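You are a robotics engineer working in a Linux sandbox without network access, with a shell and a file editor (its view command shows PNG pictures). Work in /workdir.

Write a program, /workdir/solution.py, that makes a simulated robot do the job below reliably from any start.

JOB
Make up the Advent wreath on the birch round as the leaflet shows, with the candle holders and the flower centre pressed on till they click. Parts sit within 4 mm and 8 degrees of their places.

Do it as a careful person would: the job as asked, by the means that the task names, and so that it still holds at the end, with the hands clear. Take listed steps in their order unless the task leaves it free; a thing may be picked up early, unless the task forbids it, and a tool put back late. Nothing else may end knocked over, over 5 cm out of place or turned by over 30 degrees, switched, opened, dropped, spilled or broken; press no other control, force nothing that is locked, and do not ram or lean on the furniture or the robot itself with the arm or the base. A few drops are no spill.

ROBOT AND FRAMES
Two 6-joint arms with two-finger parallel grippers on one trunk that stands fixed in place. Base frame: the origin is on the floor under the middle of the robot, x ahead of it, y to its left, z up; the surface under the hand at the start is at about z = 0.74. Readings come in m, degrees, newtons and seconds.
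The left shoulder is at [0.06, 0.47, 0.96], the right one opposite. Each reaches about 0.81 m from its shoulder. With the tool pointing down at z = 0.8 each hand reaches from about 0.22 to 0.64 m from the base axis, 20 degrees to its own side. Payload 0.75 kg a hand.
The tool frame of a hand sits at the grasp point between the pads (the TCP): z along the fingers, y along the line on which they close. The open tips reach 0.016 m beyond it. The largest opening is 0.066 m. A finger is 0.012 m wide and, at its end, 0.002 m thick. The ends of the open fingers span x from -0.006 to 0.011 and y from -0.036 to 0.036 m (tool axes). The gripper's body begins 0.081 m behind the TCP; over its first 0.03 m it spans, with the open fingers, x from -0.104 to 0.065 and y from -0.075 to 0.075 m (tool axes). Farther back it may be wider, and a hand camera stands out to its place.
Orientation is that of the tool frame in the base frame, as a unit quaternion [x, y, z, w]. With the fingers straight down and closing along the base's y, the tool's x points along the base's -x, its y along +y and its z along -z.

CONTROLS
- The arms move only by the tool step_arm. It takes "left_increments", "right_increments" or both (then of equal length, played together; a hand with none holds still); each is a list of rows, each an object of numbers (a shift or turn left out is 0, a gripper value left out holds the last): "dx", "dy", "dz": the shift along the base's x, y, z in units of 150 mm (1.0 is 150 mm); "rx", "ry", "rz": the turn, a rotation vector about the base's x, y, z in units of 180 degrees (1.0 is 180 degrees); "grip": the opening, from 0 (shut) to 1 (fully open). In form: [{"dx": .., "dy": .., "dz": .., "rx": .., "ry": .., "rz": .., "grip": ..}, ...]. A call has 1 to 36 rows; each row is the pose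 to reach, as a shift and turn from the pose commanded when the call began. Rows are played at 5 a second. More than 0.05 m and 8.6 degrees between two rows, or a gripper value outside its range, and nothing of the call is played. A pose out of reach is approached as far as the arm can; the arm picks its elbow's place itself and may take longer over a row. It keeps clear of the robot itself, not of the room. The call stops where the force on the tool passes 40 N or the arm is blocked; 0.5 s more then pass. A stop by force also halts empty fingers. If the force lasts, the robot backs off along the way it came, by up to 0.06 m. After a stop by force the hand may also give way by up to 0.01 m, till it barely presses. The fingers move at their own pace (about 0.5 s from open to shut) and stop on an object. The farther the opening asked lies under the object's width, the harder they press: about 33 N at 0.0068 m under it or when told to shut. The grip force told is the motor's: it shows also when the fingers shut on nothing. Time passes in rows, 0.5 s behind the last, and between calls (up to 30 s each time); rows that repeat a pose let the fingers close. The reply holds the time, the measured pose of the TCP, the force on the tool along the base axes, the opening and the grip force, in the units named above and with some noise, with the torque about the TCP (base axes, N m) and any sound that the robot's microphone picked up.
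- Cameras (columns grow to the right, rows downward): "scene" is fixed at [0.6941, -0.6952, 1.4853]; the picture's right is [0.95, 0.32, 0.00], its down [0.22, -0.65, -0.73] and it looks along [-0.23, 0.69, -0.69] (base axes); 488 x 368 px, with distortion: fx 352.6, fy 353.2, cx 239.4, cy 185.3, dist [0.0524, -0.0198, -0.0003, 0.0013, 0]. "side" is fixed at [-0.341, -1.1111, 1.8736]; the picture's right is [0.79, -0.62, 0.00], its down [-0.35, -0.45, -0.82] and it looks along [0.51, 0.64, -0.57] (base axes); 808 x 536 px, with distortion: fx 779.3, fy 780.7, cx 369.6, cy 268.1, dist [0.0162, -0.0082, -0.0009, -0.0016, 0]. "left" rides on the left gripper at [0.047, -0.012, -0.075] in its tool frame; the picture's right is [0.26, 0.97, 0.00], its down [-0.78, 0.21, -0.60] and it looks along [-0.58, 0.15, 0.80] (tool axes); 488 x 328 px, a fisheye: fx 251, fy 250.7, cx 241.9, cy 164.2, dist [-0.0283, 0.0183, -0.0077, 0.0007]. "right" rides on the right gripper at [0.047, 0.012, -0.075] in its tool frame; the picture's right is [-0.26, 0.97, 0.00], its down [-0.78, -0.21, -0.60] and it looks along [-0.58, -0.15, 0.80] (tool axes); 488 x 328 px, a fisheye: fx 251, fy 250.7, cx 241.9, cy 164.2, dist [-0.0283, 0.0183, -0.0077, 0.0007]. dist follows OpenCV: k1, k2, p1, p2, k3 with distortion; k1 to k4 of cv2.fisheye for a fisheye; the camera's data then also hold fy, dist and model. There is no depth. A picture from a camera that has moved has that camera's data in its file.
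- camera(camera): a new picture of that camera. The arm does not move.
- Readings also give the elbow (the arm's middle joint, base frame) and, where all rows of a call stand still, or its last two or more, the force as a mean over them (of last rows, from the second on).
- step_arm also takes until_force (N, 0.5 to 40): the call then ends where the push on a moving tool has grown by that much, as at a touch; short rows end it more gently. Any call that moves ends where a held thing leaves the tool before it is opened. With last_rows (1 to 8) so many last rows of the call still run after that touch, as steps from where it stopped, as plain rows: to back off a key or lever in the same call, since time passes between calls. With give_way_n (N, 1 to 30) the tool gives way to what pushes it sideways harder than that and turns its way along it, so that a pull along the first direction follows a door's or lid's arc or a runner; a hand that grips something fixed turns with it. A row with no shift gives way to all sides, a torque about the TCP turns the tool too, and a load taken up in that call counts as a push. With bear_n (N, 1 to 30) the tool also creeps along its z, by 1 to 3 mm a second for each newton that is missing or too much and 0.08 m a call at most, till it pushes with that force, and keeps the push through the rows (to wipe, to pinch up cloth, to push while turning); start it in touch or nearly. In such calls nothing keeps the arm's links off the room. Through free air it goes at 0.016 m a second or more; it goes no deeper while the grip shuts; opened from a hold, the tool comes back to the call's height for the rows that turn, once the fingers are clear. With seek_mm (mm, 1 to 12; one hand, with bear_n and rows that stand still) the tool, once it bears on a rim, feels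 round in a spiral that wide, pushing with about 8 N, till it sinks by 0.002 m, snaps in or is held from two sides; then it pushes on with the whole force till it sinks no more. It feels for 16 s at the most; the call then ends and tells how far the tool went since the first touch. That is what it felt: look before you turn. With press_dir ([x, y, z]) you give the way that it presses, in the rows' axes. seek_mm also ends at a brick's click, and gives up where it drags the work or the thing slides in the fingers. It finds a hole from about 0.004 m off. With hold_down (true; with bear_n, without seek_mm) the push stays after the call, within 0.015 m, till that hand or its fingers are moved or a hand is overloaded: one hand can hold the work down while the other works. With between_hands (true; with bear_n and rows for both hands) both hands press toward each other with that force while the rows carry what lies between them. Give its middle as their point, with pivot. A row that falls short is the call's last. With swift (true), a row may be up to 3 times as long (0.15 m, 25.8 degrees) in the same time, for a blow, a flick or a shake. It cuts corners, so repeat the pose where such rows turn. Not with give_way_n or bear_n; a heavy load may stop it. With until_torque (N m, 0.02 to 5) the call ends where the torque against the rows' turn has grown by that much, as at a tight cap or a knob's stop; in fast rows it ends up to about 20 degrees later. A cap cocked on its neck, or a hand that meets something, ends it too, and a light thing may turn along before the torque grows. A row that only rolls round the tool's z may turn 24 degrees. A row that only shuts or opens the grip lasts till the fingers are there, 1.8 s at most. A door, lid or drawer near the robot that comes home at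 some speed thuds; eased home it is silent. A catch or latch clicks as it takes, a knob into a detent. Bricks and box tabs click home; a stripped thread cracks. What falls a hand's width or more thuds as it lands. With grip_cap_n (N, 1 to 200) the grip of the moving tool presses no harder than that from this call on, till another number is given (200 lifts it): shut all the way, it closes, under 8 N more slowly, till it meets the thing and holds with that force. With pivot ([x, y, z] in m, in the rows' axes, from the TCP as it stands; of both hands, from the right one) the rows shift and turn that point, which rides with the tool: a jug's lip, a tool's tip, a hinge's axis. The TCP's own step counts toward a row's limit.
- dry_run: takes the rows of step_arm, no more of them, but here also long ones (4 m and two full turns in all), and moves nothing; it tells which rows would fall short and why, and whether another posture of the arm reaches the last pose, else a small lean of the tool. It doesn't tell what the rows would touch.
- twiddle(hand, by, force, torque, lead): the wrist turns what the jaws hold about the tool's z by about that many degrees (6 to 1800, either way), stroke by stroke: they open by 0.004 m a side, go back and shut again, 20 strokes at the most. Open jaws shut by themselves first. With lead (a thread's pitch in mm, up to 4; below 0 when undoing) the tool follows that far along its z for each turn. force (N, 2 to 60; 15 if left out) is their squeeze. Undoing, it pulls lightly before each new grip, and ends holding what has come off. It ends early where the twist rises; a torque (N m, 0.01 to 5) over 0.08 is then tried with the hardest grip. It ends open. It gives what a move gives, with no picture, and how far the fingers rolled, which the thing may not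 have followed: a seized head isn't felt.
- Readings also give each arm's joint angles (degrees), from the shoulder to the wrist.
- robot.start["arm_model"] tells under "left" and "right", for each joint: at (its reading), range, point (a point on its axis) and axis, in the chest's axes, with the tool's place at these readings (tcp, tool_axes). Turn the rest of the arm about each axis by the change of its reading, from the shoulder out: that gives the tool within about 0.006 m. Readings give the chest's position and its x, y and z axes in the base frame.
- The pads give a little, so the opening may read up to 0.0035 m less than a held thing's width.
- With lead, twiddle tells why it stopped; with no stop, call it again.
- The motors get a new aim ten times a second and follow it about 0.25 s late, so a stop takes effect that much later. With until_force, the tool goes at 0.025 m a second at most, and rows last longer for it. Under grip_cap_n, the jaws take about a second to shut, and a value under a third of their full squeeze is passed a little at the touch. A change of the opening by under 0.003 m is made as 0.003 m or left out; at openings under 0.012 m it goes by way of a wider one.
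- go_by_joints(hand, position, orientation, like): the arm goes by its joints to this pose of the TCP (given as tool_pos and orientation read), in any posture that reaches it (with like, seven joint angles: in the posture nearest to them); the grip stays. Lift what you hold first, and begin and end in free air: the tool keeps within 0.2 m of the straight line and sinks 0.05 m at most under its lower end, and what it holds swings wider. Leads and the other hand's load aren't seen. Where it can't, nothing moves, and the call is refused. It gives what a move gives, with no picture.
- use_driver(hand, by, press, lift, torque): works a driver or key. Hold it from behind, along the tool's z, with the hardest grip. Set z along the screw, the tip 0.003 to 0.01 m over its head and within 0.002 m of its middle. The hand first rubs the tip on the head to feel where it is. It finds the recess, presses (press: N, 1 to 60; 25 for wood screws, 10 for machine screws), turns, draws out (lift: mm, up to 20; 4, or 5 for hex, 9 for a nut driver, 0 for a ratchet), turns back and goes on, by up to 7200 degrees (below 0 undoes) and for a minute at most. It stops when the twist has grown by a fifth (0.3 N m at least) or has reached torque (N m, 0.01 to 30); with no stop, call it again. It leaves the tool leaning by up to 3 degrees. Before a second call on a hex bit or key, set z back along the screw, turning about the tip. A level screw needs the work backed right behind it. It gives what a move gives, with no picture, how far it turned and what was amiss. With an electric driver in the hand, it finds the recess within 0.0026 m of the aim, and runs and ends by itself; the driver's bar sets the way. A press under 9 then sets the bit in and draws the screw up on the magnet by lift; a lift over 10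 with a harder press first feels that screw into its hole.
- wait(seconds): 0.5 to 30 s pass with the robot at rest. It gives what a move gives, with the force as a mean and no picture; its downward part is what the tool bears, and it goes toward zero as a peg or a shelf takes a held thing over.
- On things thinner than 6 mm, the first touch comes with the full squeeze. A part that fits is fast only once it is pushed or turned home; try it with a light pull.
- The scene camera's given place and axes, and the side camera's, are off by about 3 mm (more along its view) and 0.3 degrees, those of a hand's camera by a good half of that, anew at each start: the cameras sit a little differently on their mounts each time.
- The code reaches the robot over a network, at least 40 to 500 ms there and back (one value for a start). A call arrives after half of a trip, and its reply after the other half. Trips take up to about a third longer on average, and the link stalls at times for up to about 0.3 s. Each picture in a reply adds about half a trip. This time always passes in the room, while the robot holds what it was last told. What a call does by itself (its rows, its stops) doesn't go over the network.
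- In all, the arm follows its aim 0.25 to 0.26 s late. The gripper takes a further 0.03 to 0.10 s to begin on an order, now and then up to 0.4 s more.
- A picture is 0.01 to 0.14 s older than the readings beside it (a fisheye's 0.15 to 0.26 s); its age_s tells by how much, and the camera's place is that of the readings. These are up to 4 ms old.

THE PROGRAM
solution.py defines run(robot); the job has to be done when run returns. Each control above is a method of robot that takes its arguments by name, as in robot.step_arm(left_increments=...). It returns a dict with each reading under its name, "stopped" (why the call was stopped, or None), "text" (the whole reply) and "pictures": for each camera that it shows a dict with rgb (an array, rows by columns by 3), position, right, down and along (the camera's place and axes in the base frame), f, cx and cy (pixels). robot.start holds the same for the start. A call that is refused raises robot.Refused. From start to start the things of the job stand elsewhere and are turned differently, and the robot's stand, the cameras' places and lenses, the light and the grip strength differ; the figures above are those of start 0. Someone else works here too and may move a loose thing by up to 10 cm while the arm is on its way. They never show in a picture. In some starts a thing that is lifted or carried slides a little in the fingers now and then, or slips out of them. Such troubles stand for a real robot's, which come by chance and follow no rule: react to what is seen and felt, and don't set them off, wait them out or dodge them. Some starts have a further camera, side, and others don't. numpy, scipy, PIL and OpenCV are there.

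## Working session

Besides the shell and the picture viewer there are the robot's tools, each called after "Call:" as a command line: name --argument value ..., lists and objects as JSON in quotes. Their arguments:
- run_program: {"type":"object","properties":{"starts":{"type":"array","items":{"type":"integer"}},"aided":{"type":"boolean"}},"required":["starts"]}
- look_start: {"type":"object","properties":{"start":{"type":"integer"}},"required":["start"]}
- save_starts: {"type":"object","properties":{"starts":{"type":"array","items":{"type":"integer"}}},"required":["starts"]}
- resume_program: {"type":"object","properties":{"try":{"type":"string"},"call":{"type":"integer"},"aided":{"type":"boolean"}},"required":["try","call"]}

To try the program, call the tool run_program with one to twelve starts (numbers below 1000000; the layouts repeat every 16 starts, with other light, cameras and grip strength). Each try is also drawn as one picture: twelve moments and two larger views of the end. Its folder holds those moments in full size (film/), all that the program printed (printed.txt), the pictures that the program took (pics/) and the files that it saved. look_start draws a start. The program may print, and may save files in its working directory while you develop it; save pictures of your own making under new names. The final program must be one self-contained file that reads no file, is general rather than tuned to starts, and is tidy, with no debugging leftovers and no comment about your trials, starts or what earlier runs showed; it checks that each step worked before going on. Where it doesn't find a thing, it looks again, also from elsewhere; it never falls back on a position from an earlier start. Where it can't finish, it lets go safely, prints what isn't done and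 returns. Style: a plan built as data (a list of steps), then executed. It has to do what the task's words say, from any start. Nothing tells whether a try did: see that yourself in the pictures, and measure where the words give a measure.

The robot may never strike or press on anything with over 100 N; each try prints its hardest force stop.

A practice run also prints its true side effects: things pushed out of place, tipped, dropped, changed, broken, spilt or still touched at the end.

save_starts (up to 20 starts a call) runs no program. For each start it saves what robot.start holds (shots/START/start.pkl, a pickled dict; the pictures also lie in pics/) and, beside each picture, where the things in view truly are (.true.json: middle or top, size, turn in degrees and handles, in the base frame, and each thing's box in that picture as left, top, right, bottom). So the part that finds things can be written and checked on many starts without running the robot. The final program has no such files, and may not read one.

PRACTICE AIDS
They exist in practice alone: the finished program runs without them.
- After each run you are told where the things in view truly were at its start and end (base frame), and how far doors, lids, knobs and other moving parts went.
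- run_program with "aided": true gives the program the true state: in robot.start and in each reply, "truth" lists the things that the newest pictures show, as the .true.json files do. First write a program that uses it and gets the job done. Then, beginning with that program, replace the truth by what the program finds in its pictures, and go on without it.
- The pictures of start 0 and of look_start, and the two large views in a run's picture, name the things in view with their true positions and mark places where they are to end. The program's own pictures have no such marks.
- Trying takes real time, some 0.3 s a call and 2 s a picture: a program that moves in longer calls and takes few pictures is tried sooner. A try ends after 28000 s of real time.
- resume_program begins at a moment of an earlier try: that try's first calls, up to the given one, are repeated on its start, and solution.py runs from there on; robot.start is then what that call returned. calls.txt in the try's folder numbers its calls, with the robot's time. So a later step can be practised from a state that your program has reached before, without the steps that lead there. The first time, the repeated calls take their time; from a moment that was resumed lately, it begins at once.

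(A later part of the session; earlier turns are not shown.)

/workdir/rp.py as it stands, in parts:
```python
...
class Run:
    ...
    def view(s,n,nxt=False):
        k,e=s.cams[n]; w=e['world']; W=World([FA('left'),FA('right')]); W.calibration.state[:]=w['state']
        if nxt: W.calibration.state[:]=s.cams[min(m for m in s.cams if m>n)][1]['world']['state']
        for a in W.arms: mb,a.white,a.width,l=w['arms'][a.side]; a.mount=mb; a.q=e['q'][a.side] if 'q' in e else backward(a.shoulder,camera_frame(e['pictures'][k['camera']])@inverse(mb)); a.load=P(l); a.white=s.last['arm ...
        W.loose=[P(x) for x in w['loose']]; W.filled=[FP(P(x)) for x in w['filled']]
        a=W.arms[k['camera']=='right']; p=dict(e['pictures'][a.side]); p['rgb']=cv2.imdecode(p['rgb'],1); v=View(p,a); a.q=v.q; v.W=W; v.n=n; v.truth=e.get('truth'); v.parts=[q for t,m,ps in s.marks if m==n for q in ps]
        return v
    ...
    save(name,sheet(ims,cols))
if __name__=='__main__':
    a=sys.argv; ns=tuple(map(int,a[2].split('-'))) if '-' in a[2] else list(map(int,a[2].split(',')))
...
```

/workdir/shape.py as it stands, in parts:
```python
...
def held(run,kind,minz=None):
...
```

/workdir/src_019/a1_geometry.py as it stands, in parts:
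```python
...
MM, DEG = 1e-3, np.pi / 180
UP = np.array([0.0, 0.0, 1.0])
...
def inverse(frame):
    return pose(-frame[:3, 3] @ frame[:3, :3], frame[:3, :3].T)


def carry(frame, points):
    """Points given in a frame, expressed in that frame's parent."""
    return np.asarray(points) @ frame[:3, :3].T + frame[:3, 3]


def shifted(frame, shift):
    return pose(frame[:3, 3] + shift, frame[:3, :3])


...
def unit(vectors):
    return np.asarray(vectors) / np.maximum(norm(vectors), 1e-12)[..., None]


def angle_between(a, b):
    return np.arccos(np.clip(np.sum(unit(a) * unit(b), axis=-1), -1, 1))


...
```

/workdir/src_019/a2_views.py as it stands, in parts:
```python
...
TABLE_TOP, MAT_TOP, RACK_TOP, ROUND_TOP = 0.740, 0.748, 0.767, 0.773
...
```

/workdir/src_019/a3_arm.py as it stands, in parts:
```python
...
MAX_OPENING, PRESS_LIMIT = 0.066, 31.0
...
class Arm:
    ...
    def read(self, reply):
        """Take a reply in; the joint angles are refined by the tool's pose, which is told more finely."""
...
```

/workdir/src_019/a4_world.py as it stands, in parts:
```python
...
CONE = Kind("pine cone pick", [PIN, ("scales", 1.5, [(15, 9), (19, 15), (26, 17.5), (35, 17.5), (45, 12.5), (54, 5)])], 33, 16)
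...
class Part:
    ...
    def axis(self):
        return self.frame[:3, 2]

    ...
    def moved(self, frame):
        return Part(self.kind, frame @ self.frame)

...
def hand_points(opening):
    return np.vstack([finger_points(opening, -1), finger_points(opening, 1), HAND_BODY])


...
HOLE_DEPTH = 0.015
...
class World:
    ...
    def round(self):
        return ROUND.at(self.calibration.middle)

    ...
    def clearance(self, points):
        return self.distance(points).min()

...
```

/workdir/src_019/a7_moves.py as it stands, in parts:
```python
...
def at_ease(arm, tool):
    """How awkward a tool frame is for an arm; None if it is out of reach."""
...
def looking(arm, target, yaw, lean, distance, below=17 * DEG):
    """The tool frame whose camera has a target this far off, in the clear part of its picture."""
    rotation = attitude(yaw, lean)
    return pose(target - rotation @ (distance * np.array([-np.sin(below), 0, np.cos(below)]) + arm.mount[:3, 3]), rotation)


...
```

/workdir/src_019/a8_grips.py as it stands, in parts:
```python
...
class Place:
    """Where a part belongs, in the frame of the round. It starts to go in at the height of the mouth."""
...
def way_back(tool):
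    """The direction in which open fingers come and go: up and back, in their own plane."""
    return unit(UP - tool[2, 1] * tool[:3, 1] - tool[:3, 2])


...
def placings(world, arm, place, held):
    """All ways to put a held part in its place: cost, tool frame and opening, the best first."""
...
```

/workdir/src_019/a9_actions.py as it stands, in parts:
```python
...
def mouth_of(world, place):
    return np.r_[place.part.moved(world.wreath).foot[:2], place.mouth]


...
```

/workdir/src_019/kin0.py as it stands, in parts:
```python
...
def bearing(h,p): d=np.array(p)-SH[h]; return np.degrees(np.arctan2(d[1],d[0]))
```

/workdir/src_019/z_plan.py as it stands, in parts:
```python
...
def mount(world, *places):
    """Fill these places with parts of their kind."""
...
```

```bash
cd /workdir; cat t74.py; for s in 32 33 34 35 36 37 38 39 42 43 44 47; do echo "== $s"; python dl2.py 019_start$s 0-9999 "MOVE pine,TURN,TROUBLE,laid" | cut -c1-120 | grep -v '^$' | grep -v 'MOVE pine.* left [34][05]' ; done
```

```text
"""turn about offline: grasp, laying, next move"""
from lib2 import *
import time
def cases():
    for s,k,xy in ((0,CONE,(754,346)),(1,CONE,(308,390)),(5,CONE,(574,480)),(5,BAUBLE,(704,564)),(6,CENTRE,(651,-398)),(7,CENTRE,(568,-356)),(7,HOLDER,(733,277)),(10,CONE,(380,310)),(10,CONE,(651,595)),(10,CENTRE,(718,-169)),(12,CENTRE,(572,-402)),(13,GREEN,(693,-279)),(15,HOLDER,(706,291)),(11,CONE,(300,345))): yield s,k,xy
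for i,(s,k,xy) in enumerate(cases()):
    if str(i%2) not in sys.argv[1] if len(sys.argv)<3 else str(i) not in sys.argv[2].split(','): continue
    W,V=stocked(s); C=W.calibration; C.spot[:2]=carry(W.mat,[-WORKING_PULL,np.clip(WORKING_SIDE-C.mat[1],-.028,.028),0])[:2]; t0=time.process_time()
    p=min([q for q in W.loose if q.kind is k],key=lambda q:norm(q.middle[:2]/MM-xy))
    for name,act,*places in PLAN:
        if act is not mount: continue
        if places[0].kind is k: break
        W.filled+=places; W.loose=[q for q in W.loose if q.kind is not places[0].kind]
    W.loose=[q for q in W.loose if q.kind is not k or q is p]; W.filled+=places[:-1]; places=places[-1:]; out=[]
    for it in range(4):
        m=direct_moves(W,p,places)
        if m: c,g=m[places[0]]; out.append('MOVE %s%.0f:%.0f'%(g.arm.side[0],g.lean/DEG,c)); break
        opt=[g for a in W.arms for g in grasps(W,a,p,ALL_LEANS) if g.cost<9]; r=not opt
        opt=opt or [g for a in W.arms for g in rough_grasps(W,a,p)] or [g for a in W.arms for g in rough_grasps(W.narrowed(),a,p)]
        if not opt: out.append('NOGRIP'); break
        handy=min(HANDY_TILTS[k])*DEG
        g=min(opt,key=lambda g:g.cost+max(abs(g.lean)-handy-(42 if g.lean>0 else 32)*DEG,0)/(5*DEG)); held=p.moved(inverse(g.tool)); W.loose.remove(p)
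        L=layings(W,g.arm,held); out.append('%s %s%.0f:%.0f skew%.0f'%('ROUGH' if r else 'TURN',g.arm.side[0],g.lean/DEG,g.cost,np.arcsin(held.axis[1])/DEG))
        if not L: out.append('NOLAY'); break
        q=held.moved(L[0][1]); rest=min(HANDY_TILTS[k]+((99,120) if k is CONE else ()),key=lambda t:abs(t-q.tilt/DEG))*DEG
        out.append('lay %s t%.0f:%.0f'%((q.middle/MM).round(),q.tilt/DEG,L[0][0]))
        p=k.at(q.middle,np.sin(rest)*heading(bearing(q.axis))+np.cos(rest)*UP); p=p.moved(pose(-W.fixed_distance(p.points).min()*UP)); W.loose.append(p)
    print(i,s,k.name,xy,*out,'t%.0f'%(time.process_time()-t0),sep=' | ',flush=True)
== 32
401 TROUBLE lost sight of the pine cone pick
463 TROUBLE no way to set the pine cone pick in as it is held
471 laid <[302.7 208.8 742.8] tilt 60 az -94>
482 MOVE pine cone pick 1 left 60.00 6.69
573 TURN <[734.6 371.5 762.3] tilt 100 az -53> left 131.52 9.67
589 laid <[362.7 269.7 758.4] tilt 92 az -123>
595 MOVE pine cone pick 7 left 55.00 5.63
661 TURN <[631.8 459.9 781.5] tilt 117 az 7> left 130.00 2.48
677 laid <[315.6 169.5 752.5] tilt 76 az -120>
683 MOVE pine cone pick 4 left 55.00 4.76
695 TROUBLE no side view of the place
702 laid <[344.4 190.1 749.8] tilt 76 az 90>
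716 TURN <[341.4 209.1 772.6] tilt 121 az 86> left -110.00 1.29
730 laid <[345.4 230.1 748.6] tilt 75 az -119>
737 TURN <[337.7 215.8 773.1] tilt 122 az -116> left 110.00 1.25
750 laid <[347. 228.9 750.2] tilt 75 az -121>
756 TURN <[334.9 213.7 774.8] tilt 128 az -116> left -100.00 1.66
771 laid <[298.7 109.2 748.8] tilt 74 az 88>
777 MOVE pine cone pick 4 left 55.00 5.12
792 TROUBLE no way to set the pine cone pick in as it is held
801 laid <[372.4 350.9 750.2] tilt 74 az -116>
814 TURN <[362.1 334.5 773.1] tilt 123 az -117> left 80.00 1.63
828 laid <[384.7 278.7 748.6] tilt 75 az -151>
837 MOVE pine cone pick 4 left 60.00 5.23
850 TROUBLE no side view of the place
858 laid <[359.6 230.1 751.] tilt 76 az 91>
886 TROUBLE no side view of the place
893 laid <[316.2 127.9 750.6] tilt 75 az -120>
902 TURN <[320.2 120. 762.2] tilt 101 az -136> right -80.00 1.26
915 laid <[468. -217.6 765.7] tilt 74 az 180>
921 TROUBLE lost sight of the pine cone pick
938 TURN <[450.9 -216.9 780.4] tilt 121 az -180> right 100.00 1.54
948 laid <[465.3 -234. 766.9] tilt 75 az 150>
950 TROUBLE STEP FAILED pine cones in no grip takes a pine cone pick to its place
1264 TROUBLE the red candle won't go in
1273 laid <[350.2 286.2 749.7] tilt 83 az -119>
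== 33
485 TROUBLE no side view of the place
494 laid <[318.7 165.6 751.2] tilt 75 az -120>
503 MOVE pine cone pick 1 left 60.00 6.08
545 TURN <[282. 399. 773.] tilt 121 az -19> left 110.00 1.19
561 laid <[363.3 267.3 749.6] tilt 75 az -120>
567 MOVE pine cone pick 4 left 60.00 5.13
579 TROUBLE no side view of the place
586 laid <[348.2 186.4 750.5] tilt 76 az 91>
608 TURN <[351.3 202.7 772.7] tilt 118 az 96> left -100.00 1.51
623 laid <[347.2 206.6 751.3] tilt 76 az 91>
647 TROUBLE no side view of the place
664 laid <[302.7 107.6 757.9] tilt 73 az 88>
678 TROUBLE lost sight of the pine cone pick
697 TURN <[277.4 128.7 772.7] tilt 120 az 47> left 110.00 1.31
712 laid <[363.8 307.1 750.] tilt 75 az -120>
718 MOVE pine cone pick 4 left 60.00 5.20
788 TROUBLE lost sight of the bauble pick
880 TURN <[578.8 381.4 749.4] tilt 65 az -167> left 69.50 8.54
896 laid <[344.6 204.8 743.3] tilt 68 az 86>
== 34
449 TROUBLE lost sight of the pine cone pick
498 TROUBLE no way to set the pine cone pick in as it is held
507 laid <[312.1 156.1 749.] tilt 74 az -124>
516 MOVE pine cone pick 7 left 25.00 2.64
554 TURN <[304. 139.5 772.9] tilt 123 az -123> right -100.00 1.04
566 laid <[457.4 -296.5 768.6] tilt 75 az -29>
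573 MOVE pine cone pick 4 right 60.00 5.20
610 TURN <[707.7 464.3 769.1] tilt 103 az -91> left 71.25 8.23
626 laid <[282.9 100.7 748.8] tilt 74 az 69>
632 MOVE pine cone pick 1 left 55.00 5.18
== 35
503 MOVE pine cone pick 1 left 25.00 1.93
553 TURN <[325.1 408.2 772.1] tilt 119 az -80> left 110.00 1.28
568 laid <[319.8 168. 749.4] tilt 75 az -119>
== 36
498 MOVE pine cone pick 1 left 25.00 1.85
542 MOVE pine cone pick 4 left 25.00 2.85
650 TROUBLE the round is not where it was
659 laid <[319.5 168.5 739.9] tilt 65 az -119>
690 TROUBLE the round is not where it was
699 laid <[391.6 238.2 742.3] tilt 65 az -151>
766 TROUBLE the round is not where it was
775 laid <[286.3 110.9 740.2] tilt 65 az 61>
805 TROUBLE the round is not where it was
815 laid <[362.4 187.6 741.3] tilt 67 az 91>
844 TROUBLE the round is not where it was
853 laid <[392.7 299.6 742.1] tilt 69 az -149>
884 TROUBLE the round is not where it was
893 laid <[360.9 247.9 743.] tilt 65 az 90>
925 TROUBLE the round is not where it was
933 laid <[287.4 190.2 743.3] tilt 69 az 62>
1055 TROUBLE the round is not where it was
1064 laid <[339.9 242. 748.1] tilt 81 az -118>
1073 TROUBLE round not located
1217 TURN <[342.3 242.8 748.6] tilt 90 az -120> left 90.00 1.47
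1231 laid <[260.9 165.5 751.5] tilt 91 az -30>
1237 TURN <[257.5 161.1 748.1] tilt 90 az -30> left -90.00 1.94
1252 laid <[325.8 99.5 749.8] tilt 91 az 119>
1268 TURN <[321.9 97.3 748.5] tilt 90 az 119> left -100.00 3.55
1282 laid <[315.8 155.2 750.9] tilt 90 az 90>
1288 TURN <[317.3 155.5 748.7] tilt 89 az 90> left 90.00 1.89
1302 laid <[302.1 191.5 748.9] tilt 91 az -91>
== 37
329 TROUBLE stopped in row 11 (left hand): the held thing left the tool; the commanded pose is now the measured one
522 MOVE pine cone pick 1 left 25.00 2.20
556 TURN <[554.8 453.1 769.5] tilt 100 az 55> left 100.00 1.14
573 laid <[296.4 177.2 750.8] tilt 75 az -91>
579 TURN <[298.8 159.5 770.1] tilt 117 az -101> right -90.00 1.20
592 laid <[491.4 -254.4 766.8] tilt 75 az -178>
598 MOVE pine cone pick 4 right 45.00 3.19
622 TROUBLE no way to set the pine cone pick in as it is held
634 laid <[459.7 -223.8 757.2] tilt 68 az -87>
653 MOVE pine cone pick 4 right 35.00 4.07
740 TROUBLE the round is not where it was
748 laid <[312.6 153.6 741.2] tilt 65 az -120>
830 TROUBLE the round is not where it was
841 laid <[279. 114.5 741.4] tilt 66 az 60>
895 TURN <[738.3 567.9 737.1] tilt 66 az -171> left 47.32 7.04
916 laid <[296.6 152.5 743.5] tilt 66 az 68>
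948 TROUBLE the round is not where it was
956 laid <[328.9 212. 742.2] tilt 65 az -119>
965 TROUBLE round not located
984 TROUBLE the round is not where it was
994 laid <[340.7 190. 743.] tilt 66 az 90>
1004 TROUBLE round not located
1203 TROUBLE the red candle doesn't sit
1215 TROUBLE round not located
1278 TROUBLE the round is not where it was
1285 laid <[348.4 302.6 746.5] tilt 67 az -122>
1295 TROUBLE round not located
1345 TROUBLE lost sight of the red candle
1355 TROUBLE round not located
== 38
131 TROUBLE the red petal whorl is not where it was
143 TROUBLE lost sight of the red petal whorl
190 TROUBLE the red petal whorl doesn't sit
235 TURN <[651.2 -398. 737.4] tilt 0 az 165> right 39.98 5.95
254 laid <[300.3 -87.9 741.3] tilt 1 az -93>
549 MOVE pine cone pick 1 left 25.00 1.97
586 MOVE pine cone pick 4 left 20.00 2.82
753 TROUBLE the round is not where it was
762 laid <[315.7 160. 741.7] tilt 65 az -120>
771 TROUBLE round not located
== 39
190 TURN <[570. -348.4 746.9] tilt 86 az -100> right 80.00 1.72
204 laid <[463.6 -265.2 752.3] tilt 26 az 121>
373 TURN <[706.9 278.5 759.] tilt 92 az -0> left 131.71 5.12
384 TROUBLE the fingers missed the candle holder
393 TURN <[710.7 279.7 761.2] tilt 101 az -5> left 140.63 8.57
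402 TROUBLE the fingers missed the candle holder
411 TURN <[710.9 278.2 761.7] tilt 102 az -5> left 140.09 11.16
421 TROUBLE the fingers missed the candle holder
430 TURN <[713.6 291.6 761.7] tilt 102 az -10> left 141.26 9.36
440 TROUBLE the fingers missed the candle holder
450 TURN <[713.8 287.3 761.9] tilt 103 az -9> left 142.57 12.10
464 TROUBLE the fingers missed the candle holder
474 TURN <[714.3 285.6 762.2] tilt 104 az -10> left 140.31 11.32
489 laid <[295.5 111.7 771.7] tilt 105 az 80>
495 TURN <[291.7 111.8 760.7] tilt 104 az 77> left 70.00 2.01
508 laid <[278.8 137.9 753.3] tilt 50 az -0>
607 MOVE pine cone pick 7 left 25.00 2.33
658 MOVE pine cone pick 1 left 25.00 1.93
1148 TROUBLE the red candle doesn't sit
1160 TROUBLE round not located
== 42
126 TROUBLE the green leaf whorl doesn't sit
221 TROUBLE the red petal whorl doesn't sit
266 TURN <[717. -169. 747.5] tilt 1 az -169> right 48.92 6.44
284 laid <[315.1 -100. 739.6] tilt 2 az 102>
558 MOVE pine cone pick 7 left 55.00 10.73
611 MOVE pine cone pick 1 left 25.00 2.14
650 TROUBLE the pine cone pick can't be gripped
659 TROUBLE the pine cone pick can't be gripped
673 TROUBLE the pine cone pick can't be gripped
687 TROUBLE the pine cone pick can't be gripped
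701 TROUBLE the pine cone pick can't be gripped
715 TROUBLE the pine cone pick can't be gripped
729 TROUBLE the pine cone pick can't be gripped
743 TROUBLE the pine cone pick can't be gripped
757 TROUBLE the pine cone pick can't be gripped
771 TROUBLE the pine cone pick can't be gripped
785 TROUBLE the pine cone pick can't be gripped
799 TROUBLE the pine cone pick can't be gripped
813 TROUBLE the pine cone pick can't be gripped
827 TROUBLE the pine cone pick can't be gripped
841 TROUBLE the pine cone pick can't be gripped
844 TROUBLE STEP FAILED pine cones in the pine cone pick can't be gripped
851 TROUBLE lost sight of the bauble pick
925 TROUBLE the round is not where it was
933 laid <[319.9 167.6 741.9] tilt 65 az -121>
1028 TURN <[696.7 382. 749.7] tilt 67 az -160> left 70.24 11.76
1044 laid <[307.1 105.1 741.3] tilt 68 az 97>
== 43
479 MOVE pine cone pick 1 left 60.00 6.03
520 MOVE pine cone pick 4 left 25.00 2.83
530 TROUBLE no side view of the place
537 laid <[318.7 165. 748.1] tilt 70 az -121>
552 TURN <[308.1 149.8 772.4] tilt 118 az -125> right -90.00 1.18
564 laid <[315.5 -69.4 759.8] tilt 75 az -89>
581 MOVE pine cone pick 4 right 45.00 3.87
== 44
191 TURN <[570.9 -394.2 749.] tilt 92 az -82> right 90.00 1.60
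211 laid <[502.1 -348.6 753.1] tilt 36 az 120>
500 MOVE pine cone pick 7 left 25.00 2.24
536 MOVE pine cone pick 1 left 25.00 2.23
581 MOVE pine cone pick 4 left 25.00 2.87
1102 TROUBLE the red candle doesn't sit
1114 TROUBLE round not located
1284 TROUBLE the red candle won't go in
1293 laid <[352.7 234.6 747.9] tilt 80 az -118>
1302 TROUBLE round not located
== 47
164 TROUBLE the red petal whorl doesn't sit
263 TROUBLE the fingers missed the candle holder
283 TROUBLE the fingers missed the candle holder
436 TURN <[687.7 291.1 751.] tilt 48 az -2> left 80.00 1.51
448 laid <[297.8 128.2 752.] tilt 49 az 60>
455 TROUBLE lost sight of the candle holder
470 TURN <[299.5 143.5 761.] tilt 104 az 56> left 90.00 1.92
480 TROUBLE the fingers missed the candle holder
489 TURN <[299.9 143.4 761.2] tilt 104 az 55> left -60.00 2.09
502 laid <[325.6 154.8 753.5] tilt 50 az -150>
509 TROUBLE lost sight of the candle holder
643 MOVE pine cone pick 1 left 25.00 2.41
687 MOVE pine cone pick 4 left 20.00 2.92
698 TROUBLE no side view of the place
706 laid <[324.3 151.3 744.9] tilt 64 az -121>
721 MOVE pine cone pick 4 left 60.00 7.14
734 TROUBLE no side view of the place
742 laid <[323.6 192.6 749.5] tilt 75 az -120>
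757 TURN <[316.6 175.4 772.4] tilt 121 az -119> left 80.00 2.43
774 laid <[393.3 262.5 749.2] tilt 75 az -150>
783 TURN <[378. 253.1 772.6] tilt 121 az -146> left 80.00 1.51
798 laid <[308.8 196.7 749.9] tilt 75 az -91>
806 MOVE pine cone pick 4 left 55.00 5.64
```

```bash
cd /workdir; cat > t81.py <<'E'
from rp import *
def state(R,n):
    """world at call n (arm q from replies)"""
    v=R.view(max(m for m in R.cams if m<=n)); W=v.W
    for a in W.arms:
        a.read(R.calls[n][2]); a.other=W.arms[1-W.arms.index(a)]
    return W
if __name__=='__main__':
  for s,n,hole in ((32,695,4),(32,850,4),(32,886,4),(33,485,1),(33,579,4),(33,647,4),(43,530,4),(47,698,4),(47,734,4)):
    R=Run('019_start%d'%s); W=state(R,n); arm,helper=W.arms
    place=Place(CONE,hole,ROUND_TOP-HOLE_DEPTH,ROUND_TOP); mouth=mouth_of(W,place)+4*MM*UP
    room=np.vstack([carry(shifted(arm.tool, shift), np.vstack([arm.shape, hand_points(arm.width + 0.016)])) for shift in (0 * UP, (place.foot - place.mouth - 0.016) * UP, 0.04 * way_back(arm.tool))])
    facing=bearing(np.cross(arm.tool[:3,1],UP)); nat=bearing(mouth-helper.shoulder); nb=cKDTree(room); shape=hand_points(MAX_OPENING)
    print(s,n,'tcp',arm.tool[:3,3]/MM,'mouth',mouth/MM,'facing %.0f lean %.0f natural %.0f'%(facing/DEG,angle_between(arm.tool[:3,2],-UP)/DEG,nat/DEG))
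    row=[]
    for yaw in np.arange(-180,180,15):
        best='    .'; why=set()
        for far in (0.17,0.2,0.24,0.28,0.32):
            for dip in (26,38,14,51,66):
                for below in (24,12,36):
                    tool=looking(helper,mouth,yaw*DEG,(90-dip-below)*DEG,far,below*DEG)
                    if at_ease(helper,tool) is None: continue
                    eye=carry(tool,helper.mount[:3,3]); sight=mouth+unit(eye-mouth)*np.arange(.03,.17,.01)[:,None]; hand=carry(tool,shape)
                    ok=[W.clearance(sight)>6*MM,W.clearance(hand)>.02,nb.query(hand)[0].min()>.035]
                    why|={'shn'[i] for i in range(3) if not ok[i]}
                    if all(ok) and best=='    .': best='%d/%d'%(far*100,dip)
        if why or best!='    .': row.append('%d:%s'%(yaw,best if best!='    .' else ''.join(sorted(why))))
    print('   ',*row)
E
python t81.py
```

```text
32 695 tcp [376.2  82.8 831.1] mouth [378.9  86.6 777. ] facing 40 lean 55 natural 60
    0:n 15:n 30:n 45:hn 60:hn 75:28/26 90:32/26 105:28/26 120:24/26
32 850 tcp [376.1  83.9 828.5] mouth [379.9  88.4 777. ] facing 40 lean 60 natural 60
    0:n 15:n 30:n 45:hn 60:hn 75:28/14 90:32/26 105:28/26 120:24/26
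32 886 tcp [376.7  86.2 830.2] mouth [379.9  88.6 777. ] facing 50 lean 45 natural 60
    0:n 15:n 30:n 45:hn 60:hn 75:28/14 90:28/26 105:28/26 120:24/26
33 485 tcp [493.9 166.7 830.4] mouth [495.7 171.5 777. ] facing 55 lean 44 natural 56
    15:28/26 30:32/26 45:32/14 60:hns 75:32/26 90:28/26
33 579 tcp [374.3  77.1 830.4] mouth [378.   82.2 777. ] facing 39 lean 60 natural 60
    0:n 15:n 30:n 45:hn 60:hn 75:28/14 90:32/26 105:28/26 120:24/26
33 647 tcp [378.2  82.4 833. ] mouth [378.7  84.3 777. ] facing 69 lean 28 natural 60
    0:n 15:n 30:n 45:32/26 60:hn 75:28/26 90:28/26 105:28/26 120:28/26
43 530 tcp [381.3  94.4 831.5] mouth [384.1  96.5 777. ] facing 61 lean 25 natural 60
    0:n 15:n 30:n 45:32/26 60:32/26 75:24/14 90:28/26 105:24/26 120:28/26
47 698 tcp [388.7  83.4 831.5] mouth [390.2  84.3 777. ] facing 70 lean 20 natural 59
    0:28/38 15:32/38 30:28/26 45:28/26 60:32/26 75:24/14 90:28/26 105:28/26 120:24/26
47 734 tcp [386.3  80.1 830.6] mouth [389.3  84.  777. ] facing 40 lean 60 natural 59
    0:n 15:n 30:n 45:hn 60:hn 75:28/14 90:32/26 105:28/26 120:24/26
```

```bash
cd /workdir; python dl2.py 019_start32 777-792 "MOVE,hover,in hand,blocked,sink,grip,pre-grasp,TROUBLE" | cut -c1-400; grep -E '^(78[0-9]|79[0-2])\|.*in hand' runs/019_start32/debug.txt | cut -c1-200;  python dl2.py 019_start37 598-622 "MOVE,hover,in hand,blocked,sink,grip,pre-grasp,TROUBLE" | cut -c1-400; grep -E '^(6[01][0-9]|62[0-2])\|.*in hand' runs/019_start37/debug.txt | cut -c1-200
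```

```text
777 MOVE pine cone pick 4 left 55.00 5.12
780 pre-grasp [-1.5 -1.1 0.5 -0.6 -0. -0.4] (0.80 0.89)
785 grip 35.70 792:[0.1 -3.5 14.3] t6
792 TROUBLE no way to set the pine cone pick in as it is held
792|1869 in hand [-2.3 -0.8 -2.7  2.1  3.8 -3.6] 0.45 <pine cone pick foot [379.5  84.1 787.3] tilt 6 az 94> off [ 0.1 -3.5 14.3]

598 MOVE pine cone pick 4 right 45.00 3.19
601 pre-grasp [-0.3 -0.2 -0.2 -0. 0. 0.] (0.50 0.91)
607 grip 36.50 615:[2.6 12.4 18.6] t27 622:[0.4 -3.3 15.3] t5
622 TROUBLE no way to set the pine cone pick in as it is held
615|1250 in hand [ -0.8   0.3  -1.9   2.1 -26.7  -0.8] 0.40 <pine cone pick foot [380.3 106.7 791.6] tilt 27 az -105> off [ 2.6 12.4 18.6]
622|1270 in hand [ 1.3 -0.2 -2.9  1.2  5.  -0.5] 0.44 <pine cone pick foot [378.1  90.7 788.3] tilt 5 az 88> off [ 0.4 -3.3 15.3]
```

```bash
cd /workdir; cat > t82.py <<'E'
from t81 import *
for s,n,hole,k in ((32,792,4,0),(37,622,4,1),(32,462,10,0),(34,498,10,0)):
    R=Run('019_start%d'%s); W=state(R,n); arm=W.arms[k]
    ps=[e for nm,a,e in R.L if nm=='mark' and a=='in hand' and e['n']<=n][-1]; W.calibration.state[:]=ps['state']; held=P(ps['parts'][0]).moved(inverse(arm.tool))
    print(s,n,'held foot',held.foot/MM,'axis',held.axis.round(2).tolist(),'lean %.0f'%(angle_between(-held.axis,UP)/DEG))
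    for up in (0,2,4,6):
        place=Place(CONE,hole,ROUND_TOP-HOLE_DEPTH+up*MM,ROUND_TOP); o=placings(W,arm,place,held)
        print('  ',up,['%.1f@%.0f/%.0f'%(c,bearing(np.cross(t[:3,1],UP))/DEG,op/MM) for c,t,op in o[:5]])
E
python t82.py
```

```text
Traceback (most recent call last):
  File "/workdir/t82.py", line 3, in <module>
    R=Run('019_start%d'%s); W=state(R,n); arm=W.arms[k]
                              ~~~~~^^^^^
  File "/workdir/t81.py", line 6, in state
    a.read(R.calls[n][2]); a.other=W.arms[1-W.arms.index(a)]
    ~~~~~~^^^^^^^^^^^^^^^
  File "<string>", line 69, in read
KeyError: 'left_joint angles'
```

```bash
cd /workdir; sed -i "s/a.read(R.calls\[n\]\[2\])/a.read(R.calls[max(m for m in R.calls if m<=n and R.calls[m][0]!='camera')][2])/" t81.py; python t82.py
```

```text
32 792 held foot [25.7 -3.  18.7] axis [-0.86, 0.07, -0.51] lean 59
   0 []
   2 ['2.8@40/51', '3.0@50/51']
   4 ['2.3@40/51', '2.6@50/51', '5.7@-110/51', '6.4@-120/51']
   6 ['2.0@40/51', '2.3@50/51', '5.1@-110/51', '5.6@-120/51']
37 622 held foot [13.2 -1.8 30.5] axis [-0.39, 0.06, -0.92] lean 23
   0 []
   2 []
   4 ['1.1@51/51', '1.1@61/51', '1.3@41/51', '1.4@71/51', '1.7@31/51']
   6 ['0.9@51/51', '0.9@61/51', '1.0@41/51', '1.1@71/51', '1.4@31/51']
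32 462 held foot [ 9.5  2.2 34. ] axis [-0.28, -0.06, -0.96] lean 16
   0 []
   2 []
   4 []
   6 []
34 498 held foot [13.3  1.1 21.7] axis [-0.61, -0.04, -0.79] lean 38
   0 []
   2 []
   4 []
   6 []
```

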